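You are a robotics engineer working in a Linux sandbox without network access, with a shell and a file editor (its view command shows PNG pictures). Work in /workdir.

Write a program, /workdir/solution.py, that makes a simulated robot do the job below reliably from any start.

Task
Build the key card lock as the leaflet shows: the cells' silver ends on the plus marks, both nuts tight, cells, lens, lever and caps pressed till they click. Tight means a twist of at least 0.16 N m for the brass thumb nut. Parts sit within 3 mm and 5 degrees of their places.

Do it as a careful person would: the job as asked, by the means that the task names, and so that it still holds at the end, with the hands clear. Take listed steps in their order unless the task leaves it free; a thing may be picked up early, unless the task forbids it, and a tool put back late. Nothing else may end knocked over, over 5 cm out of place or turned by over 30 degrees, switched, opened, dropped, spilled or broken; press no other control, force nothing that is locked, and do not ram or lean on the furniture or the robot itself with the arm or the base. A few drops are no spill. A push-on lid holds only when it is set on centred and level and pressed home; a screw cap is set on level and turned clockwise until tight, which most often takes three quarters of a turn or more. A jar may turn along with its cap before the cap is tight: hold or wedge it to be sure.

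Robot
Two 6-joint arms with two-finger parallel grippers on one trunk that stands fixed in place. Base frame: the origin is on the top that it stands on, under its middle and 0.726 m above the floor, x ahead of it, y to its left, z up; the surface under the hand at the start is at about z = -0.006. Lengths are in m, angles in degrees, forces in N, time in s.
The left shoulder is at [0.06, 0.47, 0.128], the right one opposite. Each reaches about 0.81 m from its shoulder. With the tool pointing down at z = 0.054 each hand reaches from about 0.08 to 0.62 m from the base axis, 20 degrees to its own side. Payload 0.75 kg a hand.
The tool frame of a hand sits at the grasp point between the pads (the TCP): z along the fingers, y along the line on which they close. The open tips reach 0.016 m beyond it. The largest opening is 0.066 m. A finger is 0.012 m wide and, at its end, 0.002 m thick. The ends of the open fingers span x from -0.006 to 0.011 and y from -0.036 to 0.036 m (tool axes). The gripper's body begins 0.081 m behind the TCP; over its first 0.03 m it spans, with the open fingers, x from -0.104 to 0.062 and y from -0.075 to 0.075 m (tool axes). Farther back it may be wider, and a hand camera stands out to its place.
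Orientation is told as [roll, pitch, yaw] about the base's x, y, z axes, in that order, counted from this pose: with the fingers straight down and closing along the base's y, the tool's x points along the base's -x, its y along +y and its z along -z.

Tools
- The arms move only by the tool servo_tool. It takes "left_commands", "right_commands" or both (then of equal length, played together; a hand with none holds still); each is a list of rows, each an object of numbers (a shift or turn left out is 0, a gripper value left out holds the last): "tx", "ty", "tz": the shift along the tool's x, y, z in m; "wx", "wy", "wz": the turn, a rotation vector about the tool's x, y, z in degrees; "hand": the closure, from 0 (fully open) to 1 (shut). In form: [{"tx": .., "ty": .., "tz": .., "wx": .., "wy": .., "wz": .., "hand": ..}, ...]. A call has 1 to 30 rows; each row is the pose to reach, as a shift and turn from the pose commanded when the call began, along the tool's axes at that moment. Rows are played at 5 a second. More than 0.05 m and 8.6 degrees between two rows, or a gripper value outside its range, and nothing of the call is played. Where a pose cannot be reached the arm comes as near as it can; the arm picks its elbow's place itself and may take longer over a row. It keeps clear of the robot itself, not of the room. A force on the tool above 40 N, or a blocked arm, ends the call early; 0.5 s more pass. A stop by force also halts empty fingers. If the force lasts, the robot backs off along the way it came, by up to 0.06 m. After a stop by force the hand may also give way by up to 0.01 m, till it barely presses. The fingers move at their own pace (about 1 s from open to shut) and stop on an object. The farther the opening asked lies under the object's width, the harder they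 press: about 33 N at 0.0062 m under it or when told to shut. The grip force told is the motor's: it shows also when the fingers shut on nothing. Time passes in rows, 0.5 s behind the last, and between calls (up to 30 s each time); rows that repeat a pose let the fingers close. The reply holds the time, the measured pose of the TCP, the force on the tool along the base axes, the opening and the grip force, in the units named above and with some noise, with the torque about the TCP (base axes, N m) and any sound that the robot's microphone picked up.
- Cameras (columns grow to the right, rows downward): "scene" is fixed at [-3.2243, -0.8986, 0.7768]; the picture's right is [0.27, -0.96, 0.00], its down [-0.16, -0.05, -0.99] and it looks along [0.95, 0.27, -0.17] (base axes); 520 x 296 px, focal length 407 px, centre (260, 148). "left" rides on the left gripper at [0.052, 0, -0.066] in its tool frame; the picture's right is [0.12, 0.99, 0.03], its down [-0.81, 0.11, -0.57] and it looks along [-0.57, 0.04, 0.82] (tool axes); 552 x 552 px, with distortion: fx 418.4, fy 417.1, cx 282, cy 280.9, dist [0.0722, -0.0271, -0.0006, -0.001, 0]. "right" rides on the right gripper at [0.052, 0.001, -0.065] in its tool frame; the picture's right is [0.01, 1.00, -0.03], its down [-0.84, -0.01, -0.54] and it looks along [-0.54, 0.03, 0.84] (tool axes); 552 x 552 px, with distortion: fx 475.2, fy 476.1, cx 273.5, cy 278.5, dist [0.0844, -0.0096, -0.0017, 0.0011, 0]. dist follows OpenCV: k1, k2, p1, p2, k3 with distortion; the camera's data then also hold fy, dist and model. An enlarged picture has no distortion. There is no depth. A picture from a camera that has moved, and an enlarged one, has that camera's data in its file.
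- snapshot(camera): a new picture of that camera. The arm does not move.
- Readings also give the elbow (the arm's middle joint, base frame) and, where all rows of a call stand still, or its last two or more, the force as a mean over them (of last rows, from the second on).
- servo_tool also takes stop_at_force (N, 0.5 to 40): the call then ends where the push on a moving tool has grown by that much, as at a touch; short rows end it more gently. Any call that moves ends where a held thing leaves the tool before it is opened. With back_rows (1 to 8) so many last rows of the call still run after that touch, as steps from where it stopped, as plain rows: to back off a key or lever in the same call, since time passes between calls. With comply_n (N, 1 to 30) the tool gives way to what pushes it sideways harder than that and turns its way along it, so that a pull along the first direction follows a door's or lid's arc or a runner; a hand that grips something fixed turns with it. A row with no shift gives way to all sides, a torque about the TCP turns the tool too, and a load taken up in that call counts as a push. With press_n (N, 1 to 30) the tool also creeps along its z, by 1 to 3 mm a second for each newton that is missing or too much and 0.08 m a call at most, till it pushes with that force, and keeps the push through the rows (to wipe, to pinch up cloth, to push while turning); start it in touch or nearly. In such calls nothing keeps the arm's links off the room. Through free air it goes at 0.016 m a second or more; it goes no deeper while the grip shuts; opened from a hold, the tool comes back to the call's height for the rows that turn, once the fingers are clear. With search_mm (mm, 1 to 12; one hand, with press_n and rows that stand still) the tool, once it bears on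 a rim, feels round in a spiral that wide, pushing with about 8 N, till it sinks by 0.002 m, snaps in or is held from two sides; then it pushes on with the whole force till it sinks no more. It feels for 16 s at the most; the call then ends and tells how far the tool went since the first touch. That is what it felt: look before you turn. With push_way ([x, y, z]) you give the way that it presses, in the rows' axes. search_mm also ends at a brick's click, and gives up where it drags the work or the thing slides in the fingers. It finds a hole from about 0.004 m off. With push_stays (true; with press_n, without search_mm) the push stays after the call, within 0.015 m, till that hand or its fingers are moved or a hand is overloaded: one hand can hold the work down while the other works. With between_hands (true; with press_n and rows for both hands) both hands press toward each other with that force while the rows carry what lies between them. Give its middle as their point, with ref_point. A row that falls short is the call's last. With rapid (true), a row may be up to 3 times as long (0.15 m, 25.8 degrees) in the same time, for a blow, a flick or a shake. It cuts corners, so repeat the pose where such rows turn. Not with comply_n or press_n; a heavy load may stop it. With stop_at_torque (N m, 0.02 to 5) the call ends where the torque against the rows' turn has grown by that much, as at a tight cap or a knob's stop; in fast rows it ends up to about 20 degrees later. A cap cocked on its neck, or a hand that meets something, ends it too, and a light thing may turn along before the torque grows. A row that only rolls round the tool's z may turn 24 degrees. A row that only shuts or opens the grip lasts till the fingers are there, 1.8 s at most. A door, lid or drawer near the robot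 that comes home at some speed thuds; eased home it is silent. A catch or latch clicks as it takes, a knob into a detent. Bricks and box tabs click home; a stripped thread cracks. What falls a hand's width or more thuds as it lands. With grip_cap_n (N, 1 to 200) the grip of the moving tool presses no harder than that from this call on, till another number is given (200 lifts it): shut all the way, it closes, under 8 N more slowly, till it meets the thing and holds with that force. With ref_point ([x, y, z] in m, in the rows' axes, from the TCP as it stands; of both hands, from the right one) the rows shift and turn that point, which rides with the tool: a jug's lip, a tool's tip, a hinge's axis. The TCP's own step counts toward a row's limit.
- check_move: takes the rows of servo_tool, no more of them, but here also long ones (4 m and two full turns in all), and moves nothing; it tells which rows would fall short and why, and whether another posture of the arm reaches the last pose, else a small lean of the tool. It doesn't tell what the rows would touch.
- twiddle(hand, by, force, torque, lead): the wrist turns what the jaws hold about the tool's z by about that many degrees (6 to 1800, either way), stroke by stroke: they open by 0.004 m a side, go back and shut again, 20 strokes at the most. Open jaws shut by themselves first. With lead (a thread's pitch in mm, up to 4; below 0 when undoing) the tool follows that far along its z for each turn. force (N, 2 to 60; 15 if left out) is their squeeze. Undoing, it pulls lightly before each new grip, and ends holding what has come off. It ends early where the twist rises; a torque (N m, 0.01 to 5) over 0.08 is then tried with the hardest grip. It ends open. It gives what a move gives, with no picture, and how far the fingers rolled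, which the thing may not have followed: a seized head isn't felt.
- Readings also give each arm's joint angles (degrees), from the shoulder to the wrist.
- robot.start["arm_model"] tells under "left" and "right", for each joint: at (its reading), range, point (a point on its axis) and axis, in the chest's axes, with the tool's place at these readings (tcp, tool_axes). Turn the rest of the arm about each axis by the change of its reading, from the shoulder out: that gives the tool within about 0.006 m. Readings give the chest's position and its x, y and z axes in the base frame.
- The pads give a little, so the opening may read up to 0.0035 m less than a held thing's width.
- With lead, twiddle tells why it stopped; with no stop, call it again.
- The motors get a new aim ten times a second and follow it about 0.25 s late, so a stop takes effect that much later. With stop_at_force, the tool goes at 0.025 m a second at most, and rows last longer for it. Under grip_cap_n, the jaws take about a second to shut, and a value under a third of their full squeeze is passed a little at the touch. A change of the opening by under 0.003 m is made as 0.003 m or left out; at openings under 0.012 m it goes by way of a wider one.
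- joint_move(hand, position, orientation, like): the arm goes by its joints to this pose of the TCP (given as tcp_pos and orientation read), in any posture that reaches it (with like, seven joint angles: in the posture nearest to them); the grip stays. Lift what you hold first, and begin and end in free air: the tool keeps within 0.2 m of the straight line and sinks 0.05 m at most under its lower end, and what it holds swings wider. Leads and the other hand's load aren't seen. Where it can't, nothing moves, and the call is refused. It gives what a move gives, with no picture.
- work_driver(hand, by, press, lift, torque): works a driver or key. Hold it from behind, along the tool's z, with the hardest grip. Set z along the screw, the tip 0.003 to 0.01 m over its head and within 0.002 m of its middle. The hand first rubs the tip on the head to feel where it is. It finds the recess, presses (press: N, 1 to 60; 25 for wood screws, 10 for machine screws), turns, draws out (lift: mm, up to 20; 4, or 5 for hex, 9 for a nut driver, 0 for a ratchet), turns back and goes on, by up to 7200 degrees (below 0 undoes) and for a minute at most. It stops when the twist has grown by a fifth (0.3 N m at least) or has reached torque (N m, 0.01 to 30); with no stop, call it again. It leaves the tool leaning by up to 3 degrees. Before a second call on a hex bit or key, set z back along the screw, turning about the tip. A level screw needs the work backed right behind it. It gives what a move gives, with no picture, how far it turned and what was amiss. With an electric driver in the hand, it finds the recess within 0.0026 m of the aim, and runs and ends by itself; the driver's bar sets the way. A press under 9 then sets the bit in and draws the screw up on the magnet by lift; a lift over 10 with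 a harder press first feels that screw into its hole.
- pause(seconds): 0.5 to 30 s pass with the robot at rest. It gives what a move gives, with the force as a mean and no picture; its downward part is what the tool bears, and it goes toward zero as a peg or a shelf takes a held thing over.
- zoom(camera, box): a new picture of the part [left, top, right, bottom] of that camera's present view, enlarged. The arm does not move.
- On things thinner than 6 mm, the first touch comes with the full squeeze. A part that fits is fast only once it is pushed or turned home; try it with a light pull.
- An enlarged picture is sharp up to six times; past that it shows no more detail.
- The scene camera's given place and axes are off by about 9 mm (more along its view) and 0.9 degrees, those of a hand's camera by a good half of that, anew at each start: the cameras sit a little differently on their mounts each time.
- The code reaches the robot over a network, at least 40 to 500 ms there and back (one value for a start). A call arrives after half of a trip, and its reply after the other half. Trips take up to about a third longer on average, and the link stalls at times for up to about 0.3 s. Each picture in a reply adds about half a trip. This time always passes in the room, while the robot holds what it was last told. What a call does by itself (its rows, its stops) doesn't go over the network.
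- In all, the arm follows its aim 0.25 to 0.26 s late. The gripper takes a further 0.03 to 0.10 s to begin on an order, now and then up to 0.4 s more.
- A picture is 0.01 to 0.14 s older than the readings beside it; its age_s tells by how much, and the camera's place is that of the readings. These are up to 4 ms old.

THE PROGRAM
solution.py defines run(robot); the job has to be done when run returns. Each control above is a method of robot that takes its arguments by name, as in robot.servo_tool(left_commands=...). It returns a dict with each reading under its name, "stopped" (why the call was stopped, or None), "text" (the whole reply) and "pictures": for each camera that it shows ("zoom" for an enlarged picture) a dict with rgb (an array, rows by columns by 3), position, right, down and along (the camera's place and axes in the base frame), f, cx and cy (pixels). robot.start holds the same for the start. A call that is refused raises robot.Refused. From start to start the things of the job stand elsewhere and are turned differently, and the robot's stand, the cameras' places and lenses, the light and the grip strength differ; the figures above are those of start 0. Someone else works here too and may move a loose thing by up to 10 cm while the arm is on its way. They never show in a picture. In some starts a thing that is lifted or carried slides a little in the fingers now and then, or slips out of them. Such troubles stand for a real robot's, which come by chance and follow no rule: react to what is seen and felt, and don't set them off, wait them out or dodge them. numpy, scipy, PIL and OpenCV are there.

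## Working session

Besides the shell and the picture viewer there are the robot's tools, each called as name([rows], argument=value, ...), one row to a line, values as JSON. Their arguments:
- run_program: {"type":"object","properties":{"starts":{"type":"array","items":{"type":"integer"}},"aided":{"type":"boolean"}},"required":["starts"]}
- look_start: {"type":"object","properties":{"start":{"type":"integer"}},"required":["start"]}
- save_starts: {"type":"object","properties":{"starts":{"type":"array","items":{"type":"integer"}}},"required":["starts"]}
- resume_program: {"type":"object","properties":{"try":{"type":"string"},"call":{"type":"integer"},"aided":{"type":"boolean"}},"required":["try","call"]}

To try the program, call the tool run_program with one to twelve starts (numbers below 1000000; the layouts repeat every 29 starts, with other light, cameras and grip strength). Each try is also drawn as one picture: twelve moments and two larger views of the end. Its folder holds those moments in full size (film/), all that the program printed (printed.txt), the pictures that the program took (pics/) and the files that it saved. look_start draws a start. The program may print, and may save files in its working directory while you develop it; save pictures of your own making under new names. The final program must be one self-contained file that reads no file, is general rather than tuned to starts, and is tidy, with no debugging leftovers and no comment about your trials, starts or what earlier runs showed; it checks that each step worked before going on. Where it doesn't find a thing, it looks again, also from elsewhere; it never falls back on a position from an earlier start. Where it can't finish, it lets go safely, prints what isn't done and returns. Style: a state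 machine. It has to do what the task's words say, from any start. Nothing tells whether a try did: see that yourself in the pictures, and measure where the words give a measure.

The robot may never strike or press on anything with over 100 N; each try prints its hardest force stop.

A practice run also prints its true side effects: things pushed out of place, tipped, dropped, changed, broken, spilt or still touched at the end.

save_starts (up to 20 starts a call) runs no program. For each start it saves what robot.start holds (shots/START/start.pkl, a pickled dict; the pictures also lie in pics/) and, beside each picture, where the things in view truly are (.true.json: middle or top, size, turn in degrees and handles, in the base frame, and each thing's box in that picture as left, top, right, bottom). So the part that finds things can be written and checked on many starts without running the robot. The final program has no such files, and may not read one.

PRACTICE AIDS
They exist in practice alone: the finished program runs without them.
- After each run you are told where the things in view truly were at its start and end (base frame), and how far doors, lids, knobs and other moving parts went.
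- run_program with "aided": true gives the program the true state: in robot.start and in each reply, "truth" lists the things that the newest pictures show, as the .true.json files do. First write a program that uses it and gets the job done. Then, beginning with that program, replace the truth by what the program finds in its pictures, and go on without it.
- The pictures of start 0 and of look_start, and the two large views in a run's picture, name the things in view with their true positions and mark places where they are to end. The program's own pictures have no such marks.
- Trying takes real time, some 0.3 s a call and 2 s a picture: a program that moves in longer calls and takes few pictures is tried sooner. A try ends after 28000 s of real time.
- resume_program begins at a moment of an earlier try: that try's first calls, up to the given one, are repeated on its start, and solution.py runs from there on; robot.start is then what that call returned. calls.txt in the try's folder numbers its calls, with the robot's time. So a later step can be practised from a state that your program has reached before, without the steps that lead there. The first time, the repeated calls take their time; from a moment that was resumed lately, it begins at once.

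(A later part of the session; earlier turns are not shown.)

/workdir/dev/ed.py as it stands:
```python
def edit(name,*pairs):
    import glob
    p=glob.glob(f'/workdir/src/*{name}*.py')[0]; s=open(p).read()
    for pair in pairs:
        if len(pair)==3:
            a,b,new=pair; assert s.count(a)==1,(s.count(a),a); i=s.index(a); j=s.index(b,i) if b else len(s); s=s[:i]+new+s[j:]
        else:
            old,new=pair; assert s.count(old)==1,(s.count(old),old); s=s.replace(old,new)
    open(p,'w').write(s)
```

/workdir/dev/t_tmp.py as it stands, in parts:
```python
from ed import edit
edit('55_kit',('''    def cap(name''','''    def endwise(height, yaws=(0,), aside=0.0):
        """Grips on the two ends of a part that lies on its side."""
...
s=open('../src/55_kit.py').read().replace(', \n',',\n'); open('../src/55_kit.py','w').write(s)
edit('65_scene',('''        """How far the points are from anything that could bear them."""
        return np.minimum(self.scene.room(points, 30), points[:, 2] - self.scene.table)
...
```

```bash
cd /workdir/dev; python - <<'EOF'
s=open('t_tmp.py').read()
i=s.index("edit('65_scene'")
s="from ed import edit\n"+s[i:].replace("edit('65_scene'","edit('67_stray'")
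open('t_tmp2.py','w').write(s)
EOF
python t_tmp2.py; cat t_plan.py; cat lib.py; cat ../src/50_arm.py
```

```text
from lib import *
import lib,harness,patches
for x in sys.argv[1:]:
    a,n=x.split(':'); job=jobat(a,int(n)); patches.rekit(job); t=time.time(); st=job.choose(); m=job.move
    print(x,st.name,m.arm and (m.arm.name,round(m.cost),round(m.source.cost),round(m.target.cost),round(m.grip.width),'lean',round(180-tilt_of(m.source.T@m.grip.T)/DEG),m.target.T[:3,3].round()),round(time.time()-t))
import glob,sys,pickle,time,json,os
def note(*a): pass
for _f in sorted(glob.glob('/workdir/src/*.py')):
    exec(compile(open(_f).read(),_f,'exec'))
np.set_printoptions(precision=2,suppress=True,linewidth=200)
def campose(p):
    u,_,v=np.linalg.svd(np.array([p['right'],p['down'],p['along']]).T); return pose(u@v,np.array(p['position'])*1e3)
def draw(v,items,zoom=1,label='',crop=None):
    im=cv2.resize(v.rgb[...,::-1],None,fx=zoom,fy=zoom,interpolation=cv2.INTER_CUBIC)
    for it,col in zip(items,itertools.cycle([(0,255,0),(255,0,255),(0,255,255),(255,255,0)])):
        _,P=v.edges(*it)
        for u,w in (v.project(apply(it[1],P))+.5)*zoom: im[int(w),int(u)]=col
    if crop is not None:
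        u,w,r=crop; im=cv2.getRectSubPix(im,(int(2*r*zoom),)*2,(float(round(u*zoom))+.5,float(round(w*zoom))+.5))
    im=np.ascontiguousarray(im[::-1,::-1]); cv2.putText(im,label,(3,14),0,.5,(0,255,255),1)
    return im
def sheet(ims,cols,out='/workdir/view/a.png',size=None):
    if size: ims=[cv2.resize(i,(size,size),interpolation=cv2.INTER_AREA) for i in ims]
    ims=list(ims)
    while len(ims)%cols: ims.append(ims[0]*0)
    cv2.imwrite(out,np.vstack([np.hstack(ims[i:i+cols]) for i in range(0,len(ims),cols)]))
def bundle(build,par,obs,fixed=(),radii=(8,6,4,3,3),psig=1.5,verbose=True):
    """obs: list of dict(v=View,T=pose,sigma=,prior=). Refines par in place."""
    names=[n for n in par if n not in fixed]; p0=dict(par)
    for radius in radii:
        S=build(par); Ss=[]
        for n in names:
            for e in (1e-4,-1e-4):
                s=build({**par,n:par[n]+e})
                if len(s.points)==len(S.points): break
            Ss.append((s,e))
        D=[]
        for o in obs:
            v=o['v'] if 'v' in o else View(o['pic']); T=o['T']
            if 'mask' in o: v.blocked=o['mask']
            idx,P=v.edges(S,T)
            if len(idx)<12: continue
            px,nn=v.normals(T,P,S.tangents[idx]); wh,st=v.peaks(px,nn,radius); J=v.jacobian(T,P,nn); eye=inv(T)[:3,3]
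            K=np.array([np.sum((s.outline(eye)[idx]-P)/e*J[:,:3],1) for s,e in Ss]).T
            D.append([o,wh,st,J,K,np.zeros(6)])
        dp=np.zeros(len(names))
        for width in np.geomspace(radius/2,max(radius/6,.7),6):
            H=np.eye(len(names))/psig**2; g=-np.array([par[n]-p0[n] for n in names])/psig**2; keep=[]
            for d in D:
                o,wh,st,J,K,m=d
                vote=st*np.exp(-.5*((wh-(J@m+K@dp)[:,None])/width)**2); tot=vote.sum(1); tg=(vote*wh).sum(1)/(tot+1e-9); w=tot/(tot+.3)/(1+width)**2
                o['score']=vote.max(1).mean()
                W=np.diag(o['sigma']**-2.); A=np.linalg.inv((J.T*w)@J+W); B=(J.T*w)@K; a=J.T@(w*tg)-W@twist_of(inv(o.get('prior',o['T']))@o['T'])
                H+=(K.T*w)@K-B.T@A@B; g+=K.T@(w*tg)-B.T@A@a; keep.append((A,B,a))
            dp=np.linalg.solve(H,g)
            for d,(A,B,a) in zip(D,keep): d[5]=A@(a-B@dp)
        for d in D: d[0]['T']=d[0]['T']@step(d[5])
        for n,x in zip(names,dp): par[n]+=x
    sd=dict(zip(names,np.sqrt(np.diag(np.linalg.inv(H)))))
    if verbose: print('score %.3f'%np.mean([o.get('score',0) for o in obs]),', '.join(f"{n}={par[n]:.2f}"+('?' if sd.get(n,0)>.15 else '') for n in par))
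class _R: pass
def loadrun(d):
    log,vals,start=pickle.load(open(f'{d}/log.pkl','rb')); r=_R(); r.start=start
    A={h:Arm(r,h) for h in('left','right')}; cal=Calibration(list(A.values()),pose(rot(Z*vals[37]),vals[34:37])); cal.values=vals; cal.use(vals)
    def view(e,margin=5):
        v=View({**e['pic'],'rgb':cv2.imdecode(e['pic']['rgb'],1)}); v.q,v.gap=e['q'],e['gap']; v.limbs=A[e['h']].upper_arm(v.q); A[e['h']].register(v,margin); return v
    return log,A,cal,view
def overlay(v,sc,zoom=1,label='',crop=None):
    items=[]
    for S,T in sc.solids():
        if not len(S.points):
            s=Shape(4)
            for f,lo,hi in S.boxes: s.join(Shape(4).box(lo[0],hi[0],lo[1],hi[1],lo[2],hi[2]),inv(f))
            for f,r,b,z0,z1 in S.tubes: s.tube(r,z0,z1,at=inv(f))
            S=s
        items.append((S,inv(v.camera)@T))
    return draw(v,items,zoom,label,crop)
def scene13(d,scan=True):
    log,A,cal,view=loadrun(d); sc=Scene(cal.lock,cal.scale,[0]*4)
    V=[view(e) for e in log if e['tag']=='survey']; Lf=[view(e) for e in log if e['tag']=='leaflet']; Ov=[view(e) for e in log if e['tag']=='over']
    ok=sc.find_leaflet(Lf+Ov+V),any(sc.find_cover(v,cal.lock@shift(y=140),130) for v in Ov+Lf)
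    sc.find_cartons(V)
    for v in V*scan: sc.scan(v)
    return sc,V,A,log
def stream(p):
    with open(p,'rb') as f:
        while True:
            try: yield pickle.load(f)
            except Exception: return
def rundir(a): r,s=a.split('_'); return f'/workdir/runs/{int(r):03d}_start{s}'
def jobat(a,n=10**6):
    import harness
    d=rundir(a); m=max(k for k in (int(os.path.basename(f)[:-4]) for f in glob.glob(d+'/st/*.pkl')) if k<=n)
    return pickle.load(open(f'{d}/st/{m}.pkl','rb'))[1]
def views(a,job,want=lambda n:True):
    for n,name,k,x in stream(rundir(a)+'/rec.pkl'):
        if isinstance(x,str): continue
        if name!='snapshot': last=x; continue
        if not want(n): continue
        for b in job.arms: b.take(last)
        arm=job.arms[k['camera']=='right']; p=x['pictures'][arm.name]; v=View({**p,'rgb':cv2.imdecode(p['rgb'],1)}); v.q,v.gap=arm.q,arm.gap; o=job.arms[arm.side>0]; v.limbs=np.r_[arm.upper_arm(arm.q),o.upper_arm(o.q),o.balls(o.q,o.gap)]; arm.register(v); v.truth=x.get('truth')
        yield n,arm,v
def motions(a):
    job=jobat(a); aim={}
    for n,name,k,x in stream(rundir(a)+'/rec.pkl'):
        if isinstance(x,str) or name not in('servo_tool','joint_move'): continue
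        h=k.get('hand') or list(k)[0][:-9]; arm=job.arms[h=='right']; q0=arm.q; arm.take(x); a0=aim.get(h)
        if name=='joint_move': aim[h]=pose(Rotation.from_euler('xyz',k['orientation'],degrees=True).as_matrix()@DOWN,np.array(k['position'])*1e3); continue
        TT=[a0]+[a0@step(np.array([r[c] for c in('tx','ty','tz','wx','wy','wz')])*spread(1e3,1e3,1,1)) for r in k[h+'_commands']]; aim[h]=TT[-1]
        yield n,arm,q0,np.array([arm.solve(T) for T in TT]),x
# ---------------------------------------------------------------- arms

DOWN = np.diag([-1.0, 1.0, -1.0])
UPPER_ARM, FOREARM, HAND = np.array([59.55, 0.0, 300.0]), 300.0, 199.74
FLANGE = np.array([[0.0, 0.0, 1.0], [0.0, 1.0, 0.0], [-1.0, 0.0, 0.0]])
JOINT_RANGE = np.array([[-172, -100, 6, -170, 8, -171], [172, 68, 174, 170, 123, 171]]) * DEG
WIDEST = 66.0
TIP, PAD = np.array([3.5, 0.0, 14.5]), np.array([2.5, 0.0, 10.0])
COMPLIANCE = np.array([0.42, 0.17, 0.2, 0.75, 0.4, 2.0]) * DEG
SHOULDER = np.eye(6)[1]
FOOT = np.array([(x, side * y, 52, radius) for x, y, radius in ((-19, 46, 68), (47, 29, 66)) for side in (-1, 1)])
SHORTFALLS = ("out of reach", "robot's body")


class Setback(Exception):
    """A step went otherwise than planned."""


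def finger_shape(gap):
    """The outlines of both fingers in the tool's frame."""
    s = Shape()
    for k in (-1, 1):
        y = k * gap / 2
        s.line((-0.5, y, 14.45), (8.3, y, 14.45)).line((-1.85, y + 0.1 * k, 13.45), (-15.8, y + 3.95 * k, -27.55))
        s.line((9.5, y, 13.45), (14.4, y + 15.5 * k, -15.55))
    return s


def finger_hull(gap, side):
    """The corners of one finger in the tool's frame."""
    corners = np.array([(-1.5, 0, 14.5), (9.4, 0, 14.5), (-22, 5.5, -46), (13, 5.5, -46), (19.5, 33, -46), (-22, 33, -46)])
    return (corners + (0, gap / 2, 0)) * (1, side, 1)


@functools.cache
def hand_balls(gap):
    """Balls (x, y, z, radius) in the tool's frame that fill the fingers, the gripper and its cameras."""
    balls = []
    for h in (0, 2.5, 5, 8, 12, 16, 21, 27, 34, 42, 52, 64, 78):
        for x in np.linspace(-1.5 - 0.4 * h, 9.4 + 0.2 * h, 4):
            for y in np.linspace(0, min(1.5 + 0.45 * h, 24), 2 + (h > 20)) + gap / 2:
                balls += [(x, side * y, 14.5 - h, 0.07 * h) for side in (-1, 1)]
    balls += [(x, y, -97, 21) for x in (-12, 12) for y in range(-64, 65, 16)]
    balls += [(52, 0, -70, 13), (48, 0, -95, 20), (-65, 0, -140, 24)]
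    balls += [(x, y, -130, 27) for x in (-90, -108) for y in (-10, 10)]
    return np.array(balls + [(0, 0, z, 45) for z in (-135, -170, -205)])


def as_balls(points, radius=0.0):
    return np.c_[points, np.broadcast_to(radius, len(points))]


def between(balls, others):
    return (norm(balls[:, None, :3] - others[:, :3], axis=2) - balls[:, 3:] - others[:, 3]).min()


def closure(gap):
    return float(np.clip(1 - gap / WIDEST, 0, 1))


def tool_pose(point, yaw, pitch=0.0, roll=0.0):
    return pose(rot(Z * yaw) @ rot(Y * pitch) @ rot(X * roll) @ DOWN, point)


class Arm:
    """One arm: its kinematics, what it was found to be off by, and motion against its joints' friction."""

    def __init__(self, robot, name):
        self.robot, self.name = robot, name
        self.side = 1 if name == "left" else -1
        start = robot.start
        self.shoulder = 1e3 * np.add(start["arm_model"][name]["point"][1], (0, 0, start["chest position"][2]))
        self.errors = np.zeros(17)
        self.given_mount = np.eye(4)
        self.take(start)
        self.aim = self.before = self.q
        self.sounds = ""
        self.shunned = []
        self.other = None
        picture = start["pictures"][name]
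        axes = Rotation.from_matrix(np.transpose([picture[k] for k in ("right", "down", "along")])).as_matrix()
        self.given_mount = inv(self.tool) @ pose(axes, 1e3 * np.array(picture["position"]))

    # Kinematics.

    def chain(self, q):
        """The tool's pose and the joints' axes and places, by the arm's drawing."""
        R, point, axes, points = np.eye(3), self.shoulder, [], []
        links = ((Z, 0 * X), (Y, UPPER_ARM), (Y, FOREARM * X), (X, 0 * X), (Y, 0 * X), (X, HAND * X))
        for angle, (axis, link) in zip(q - (0, 0, np.pi / 2, 0, 0, 0), links):
            axes.append(R @ axis)
            points.append(point)
            R = R @ rot(axis * angle)
            point = point + R @ link
        return pose(R @ FLANGE, point), np.array(axes), np.array(points)

    def solve(self, T):
        """The joint angles for a pose by the arm's drawing, or None beyond its reach."""
        wrist = T[:3, 3] - HAND * T[:3, 2] - self.shoulder
        far, upper = norm(wrist), norm(UPPER_ARM)
        if not 60 < far < upper + FOREARM:
            return None
        crank = np.arctan2(UPPER_ARM[0], UPPER_ARM[2])
        q0 = np.arctan2(wrist[1], wrist[0])
        q1 = (np.arctan2(norm(wrist[:2]), wrist[2]) - crank
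              - np.arccos((upper ** 2 + far ** 2 - FOREARM ** 2) / (2 * upper * far)))
        q2 = np.pi + crank - np.arccos((upper ** 2 + FOREARM ** 2 - far ** 2) / (2 * upper * FOREARM))
        M = (rot(Z * q0) @ rot(Y * (q1 + q2 - np.pi / 2))).T @ T[:3, :3] @ FLANGE.T
        return np.array([q0, q1, q2, np.arctan2(M[1, 0], -M[2, 0]), np.arccos(np.clip(M[0, 0], -1, 1)),
                         np.arctan2(M[0, 1], M[0, 2])])

    def loads(self, q):
        """The torque of the arm's weight on each joint, in N m."""
        T, axes, points = self.chain(q)
        masses = ((2, 0.8, 0.3 * points[1] + 0.7 * points[2]), (3, 0.7, (points[2] + points[3]) / 2),
                  (6, 0.9, points[3] + T[:3, :3] @ (-10, 0, 90)))
        torque = np.zeros(6)
        for joints, mass, centre in masses:
            lever = (centre - points)[:joints]
            torque[:joints] += 9.81e-3 * mass * (lever[:, 0] * axes[:joints, 1] - lever[:, 1] * axes[:joints, 0])
        return torque

    def deflection(self, q):
        """What the true joint angles exceed their readings by."""
        return DEG * (self.errors[:6] + np.r_[0, 0, 0, self.errors[15:], 0] * self.loads(q))

    def true_pose(self, q):
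        return shift(*self.errors[12:15]) @ self.chain(q + self.deflection(q))[0]

    def joints_for(self, T):
        """The readings at which the tool truly has this pose, or None where it cannot."""
        q = self.solve(shift(*-self.errors[12:15]) @ T)
        if q is None:
            return None
        q = q - self.deflection(q - DEG * self.errors[:6])
        return q if np.all((JOINT_RANGE[0] < q) & (q < JOINT_RANGE[1])) else None

    @property
    def mount(self):
        return self.given_mount @ step(self.errors[6:12] * spread(1, 1, 1, 1))

    @property
    def tool(self):
        return self.true_pose(self.q)

    @property
    def camera(self):
        return self.tool @ self.mount

    def gaze(self, point, distance, yaw, pitch=0.0, roll=0.0):
        """The tool's pose from which the camera has the point in its picture, just clear of the fingers."""
        T = tool_pose(point, yaw, pitch, roll)
        return T @ shift(*-apply(self.mount, (0, -0.12 * distance, distance)))

    def backed(self, tool, height):
        """The tool's pose on its way down to a grip. A rolled tool comes in along its fingers at the last,
        a leaning one keeps the grip in view, and close to the arm's foot it comes from outside."""
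        sideways = tool[:3, 1] * tool[2, 1] * min(height, 18)
        sideways += tool[:3, 2] * (1, 1, 0) * max(height - 22, 0) * (abs(tool[2, 0]) > 0.55)
        out = (tool[:3, 3] - self.shoulder) * (1, 1, 0)
        return shift(*height * Z - sideways + unit(out) * np.clip(160 - norm(out), 0, max(height - 30, 0))) @ tool

    def balls(self, q, gap):
        """Balls that fill the hand and the forearm at these readings."""
        T, _, points = self.chain(q + DEG * self.errors[:6])
        hand = hand_balls(round(gap))
        return np.r_[np.c_[apply(T, hand[:, :3]), hand[:, 3]], as_balls(np.linspace(points[2], points[3], 7), 40)]

    def upper_arm(self, q):
        elbow = self.chain(q)[2][2]
        return as_balls(np.linspace(self.shoulder - 0.1 * (elbow - self.shoulder), elbow, 12), np.linspace(62, 45, 12))

    def own_room(self, q, gap):
        """How far the hand keeps from where the robot does not let it go: its foot and upper arm."""
        hand = hand_balls(round(gap))
        hand = np.c_[apply(self.chain(q - self.lag(q, 0))[0], hand[:, :3]), hand[:, 3]]
        return min(between(hand, FOOT + (*self.shoulder[:2], 0, 0)), between(hand[-30:], self.upper_arm(q)) + 16)

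    def sees_past(self, T, point):
        """Whether the camera, at this pose of the tool, sees past the upper arm to the point."""
        balls, line = self.upper_arm(self.solve(T)), np.linspace((T @ self.mount)[:3, 3], point, 15)
        return bool(np.all(norm(line[:, None] - balls[:, :3], axis=2) > balls[:, 3] + 15))

    def levers(self, q, point):
        """How each joint shifts and turns a point of the tool."""
        T, axes, points = self.chain(q + DEG * self.errors[:6])
        return np.c_[np.cross(axes, apply(T, point) - points), axes]

    def bearing(self, point):
        return np.arctan2(point[1] - self.shoulder[1], point[0] - self.shoulder[0])

    # Readings and commands.

    def take(self, reply):
        """Notes a reply's readings; the joint angles and the tool's pose are blended, as each is rounded."""
        self.reply = reply
        self.gap = 1e3 * reply[f"{self.name}_finger_gap"]
        self.squeeze = reply[f"{self.name}_gripper_force"]
        self.force = np.array(reply[f"{self.name}_ft_force"])
        q = np.delete(reply[f"{self.name}_joint angles"], 2) * DEG * (-self.side, 1, 1, -self.side, 1, -self.side)
        T, axes, points = self.chain(q)
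        R = Rotation.from_euler("xyz", reply[f"{self.name}_orientation"], degrees=True).as_matrix() @ DOWN
        J = np.c_[np.cross(axes, T[:3, 3] - points) / 0.2, axes / (0.05 * DEG)].T
        miss = np.r_[(1e3 * np.array(reply[f"{self.name}_tcp_pos"]) - T[:3, 3]) / 0.2,
                     rotvec(R @ T[:3, :3].T) / (0.05 * DEG)]
        self.q = q + np.linalg.solve(J.T @ J + np.eye(6) / (0.04 * DEG) ** 2, J.T @ miss)
        return reply

    def settle(self, reply, aim, expected=None):
        """Notes the outcome of a motion, and tells whether the expected stop ended it."""
        self.before = self.q
        self.take(reply)
        self.sounds += str(reply.get("heard", ""))
        stop = reply["stopped"] or next((words for words in SHORTFALLS if words in reply["text"]), None)
        self.aim = self.q - 0.8 * self.lag(self.q, 0) if stop else aim
        if stop and not (expected and expected in stop):
            self.shunned += [aim] * ("left the tool" not in stop)
            raise Setback(f"the {self.name} arm stopped: {stop}")
        return bool(stop)

    def play(self, aims, gap=None):
        """Sends the motors through these joint angles, five a second."""
        path, last = [], self.aim
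        for aim in aims:
            move = twist_of(inv(self.chain(last)[0]) @ self.chain(aim)[0])
            path += list(np.linspace(last, aim, 2 + int(max(norm(move[:3]) / 42, norm(move[3:]) / (7.5 * DEG))))[1:])
            last = aim
        for start in range(0, len(path), 30):
            back, rows = inv(self.chain(self.aim)[0]), []
            for aim in path[start:start + 30]:
                move = twist_of(back @ self.chain(aim)[0]) / spread(1e3, 1e3, 1, 1)
                rows.append(dict(zip(("tx", "ty", "tz", "wx", "wy", "wz"), move.tolist())))
                if gap is not None:
                    rows[-1]["hand"] = closure(gap)
            self.settle(self.robot.servo_tool(**{f"{self.name}_commands": rows}), aim)

    def fingers(self, gap):
        self.play([self.aim] * 3, gap)

    def roll(self, angle, pace=23.9, torque=None):
        """Turns the last joint alone to this angle, by pace degrees a row; tells whether the torque stopped it."""
        by = (angle - self.aim[5]) / DEG
        rows = [{"wz": part} for part in np.linspace(0, by, 2 + int(abs(by) / pace))[1:].tolist()]
        stop = {"stop_at_torque": torque} if torque else {}
        reply = self.robot.servo_tool(**{f"{self.name}_commands": rows}, **stop)
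        return self.settle(reply, np.r_[self.aim[:5], angle], "torque")

    def lag(self, q, way):
        """What the readings exceed the aim by, once the joints have moved in these directions (-1 to 1)."""
        load = self.loads(q)
        sag = np.array([0, 0.17, 0.1, 0.34, 0.46, 0]) * load + 0.11 * SHOULDER
        friction = np.array([0.14, 0.64 + 0.07 * abs(load[1]), 0.46, 0.1, 0.27, 0.2])
        return DEG * (sag - np.clip(way, -1, 1) * friction)

    # Motions.

    def swing(self, q):
        """Goes by the joints to these readings, which also makes the motors' aim known."""
        aim = q - self.lag(q, (q - self.q) / (0.2 * DEG))
        T = self.chain(aim)[0]
        like = np.insert(aim / DEG * (-self.side, 1, 1, -self.side, 1, -self.side), 2, 0)
        angles = Rotation.from_matrix(T[:3, :3] @ DOWN).as_euler("xyz", degrees=True)
        try:
            reply = self.robot.joint_move(hand=self.name, position=(T[:3, 3] / 1e3).tolist(),
                                          orientation=angles.tolist(), like=like.tolist())
        except self.robot.Refused:
            self.shunned.append(q)
            raise
        self.settle(reply, aim)
        self.confirm(16)

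    def ease(self, stops):
        """Goes gently through these readings."""
        path = [self.q]
        for q in stops:
            a, rows = path[-1], int(np.abs((q - path[-1]) / DEG / (3.5, 2, 3.5, 5, 5, 7)).max()) + 3
            speed = np.minimum(np.minimum(np.arange(rows) + 1, rows - np.arange(rows)), 3)
            path += list(a + np.outer(np.cumsum(speed) / speed.sum(), q - a))
        self.follow(path)
        self.confirm(16)

    def confirm(self, tolerance):
        """Makes sure that nothing but friction keeps the tool from its aim."""
        q = np.clip(self.q, *(self.aim + self.lag(self.q, way) for way in (1, -1)))
        note("   off", norm((self.true_pose(q) - self.tool)[:3, 3]), norm(self.force))
        if norm((self.true_pose(q) - self.tool)[:3, 3]) > tolerance:
            self.shunned.append(q)
            raise Setback(f"something is in the {self.name} arm's way")

    def reach(self, T):
        q = self.joints_for(T)
        if q is None:
            raise Setback(f"a pose is beyond the {self.name} arm's reach")
        return q

    def glide(self, *poses, pace=12.0):
        """Moves the tool along straight lines through the poses, by about pace mm a row."""
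        path, last = [self.q], self.tool
        for T in poses:
            move = twist_of(inv(last) @ T)
            count = 2 + int(max(norm(move[:3]), 150 * norm(move[3:])) / pace)
            path += [self.reach(last @ step(move * np.sin(a) ** 2)) for a in np.linspace(0, np.pi / 2, count + 1)[1:]]
            last = T
        self.follow(path)

    def follow(self, path):
        """Goes through these readings, a row for each, aiming off for sag and friction."""
        ways = [(path[min(k + 1, len(path) - 1)] - path[max(k - 3, 0)]) / (0.2 * DEG) for k in range(1, len(path))]
        self.play([q - self.lag(q, way) for q, way in zip(path[1:], ways)])

    def rise(self, height):
        """Lifts the tool straight up, as far as the arm reaches."""
        for part in (1, 0.75, 0.5, 0.25):
            T = shift(z=part * height) @ self.tool
            q = self.joints_for(T)
            if q is not None and q[2] > 17 * DEG:
                return self.glide(T)

    def landing(self, point, height):
        """The readings at which a point of the tool gets to this height by the shoulder alone."""
        q = self.q
        for _ in range(2):
            q = q + SHOULDER * (height - apply(self.true_pose(q), point)[2]) / self.levers(q, point)[1, 2]
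        return q

    def trim(self, T, point, tolerance=0.35, yaw_tolerance=0.5 * DEG, tries=5):
        """Sets the wrist so that the shoulder alone will bring a point of the tool to where it is at the pose T.

        The joints stick, so each one that is off is shaken into place with a fading swing."""
        goal, bias = apply(T, point), np.zeros(6)
        for _ in range(tries):
            q = self.landing(point, goal[2])
            there = self.true_pose(q)
            miss = np.r_[(goal - apply(there, point))[:2], rotvec(T @ inv(there))[2]]
            change = np.r_[0, 0, 0, np.linalg.solve(self.levers(q, point)[3:, [0, 1, 5]].T, miss)]
            off = np.abs(change) > np.r_[np.full(5, tolerance / HAND), yaw_tolerance]
            note("   trim", miss / (1, 1, DEG))
            if not off.any():
                return
            q = self.q + change * off
            aim = q - self.lag(q, 0) + bias * off
            self.play([aim + off * k * DEG for k in (1.1, -0.9, 0.7, -0.55, 0.4, -0.2, 0)])
            bias += 0.5 * off * (q - self.q)

    def land(self, point, height, force=0.0):
        """Lowers a point of the tool by the shoulder alone, while friction keeps the other joints in place."""
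        q = self.landing(point, height)
        aim = q - self.lag(q, 1) - COMPLIANCE * self.levers(q, point)[:, 2] * force / 1e3
        self.play(np.linspace(self.aim, np.where(SHOULDER, aim, self.aim), 5)[1:])

    def approach(self, T, point, exactly):
        """Brings a point of the tool down to where it is at the pose T."""
        goal = apply(T, point)
        self.glide(shift(z=0.5) @ T, pace=5)
        self.confirm(8)
        miss = apply(self.tool, point) - goal
        note("  glided", miss)
        if norm(miss[:2]) > (0.7 if exactly else 2.0):
            self.trim(shift(z=miss[2]) @ T, point, 0.5 if exactly else 1.0, 2 * DEG, 3)
        if apply(self.tool, point)[2] > goal[2] + 2:
            self.land(point, goal[2] + 0.5)
        note("  landed", apply(self.tool, point) - goal)

    def bear(self, T, point, force, shake=()):
        """Goes to the pose T and pushes straight down at a point of the tool, then shakes the joints by these angles."""
        q = self.reach(T)
        torque = -self.levers(q, point)[:, 2] * force / 1e3
        aim = q + COMPLIANCE * torque - self.lag(q, (q - self.q) / (0.3 * DEG) + torque)
        self.play([*np.linspace(self.aim, aim, 4)[1:], *(aim + angles for angles in shake), aim])

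    def relax(self):
        self.play(np.linspace(self.aim, self.q - self.lag(self.q, -0.4 * SHOULDER), 4)[1:])

    # The camera.

    def look(self):
        """A new picture, with the fingers and arms masked and the camera's true pose attached."""
        view = View(self.robot.snapshot(camera=self.name)["pictures"][self.name])
        view.q, view.gap = self.q, self.gap
        other = self.other
        view.limbs = np.r_[self.upper_arm(self.q), other.upper_arm(other.q), other.balls(other.q, other.gap)]
        self.register(view)
        return view

    def register(self, view, margin=5):
        view.camera = self.true_pose(view.q) @ self.mount
        view.blocked[:] = 0
        view._responses.clear()
        for side in (-1, 1):
            hull = finger_hull(view.gap, side)
            points = apply(inv(self.mount), np.linspace(hull[[0, 1, 1, 0]], hull[2:], 8).reshape(-1, 3))
            outline = cv2.convexHull(np.clip(view.project(points), -5e3, 5e3).astype(np.int32))
            cv2.fillConvexPoly(view.blocked, outline, 1)
            cv2.polylines(view.blocked, [outline], True, 1, 2 * margin)
        for centre, radius in zip(apply(inv(view.camera), view.limbs[:, :3]), view.limbs[:, 3] + 3):
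            if centre[2] > max(radius, 0.82 * norm(centre[:2])):
                cv2.circle(view.blocked, view.project(centre).astype(int).tolist(),
                           int(radius * view.focal[0] / centre[2]), 1, -1)
```

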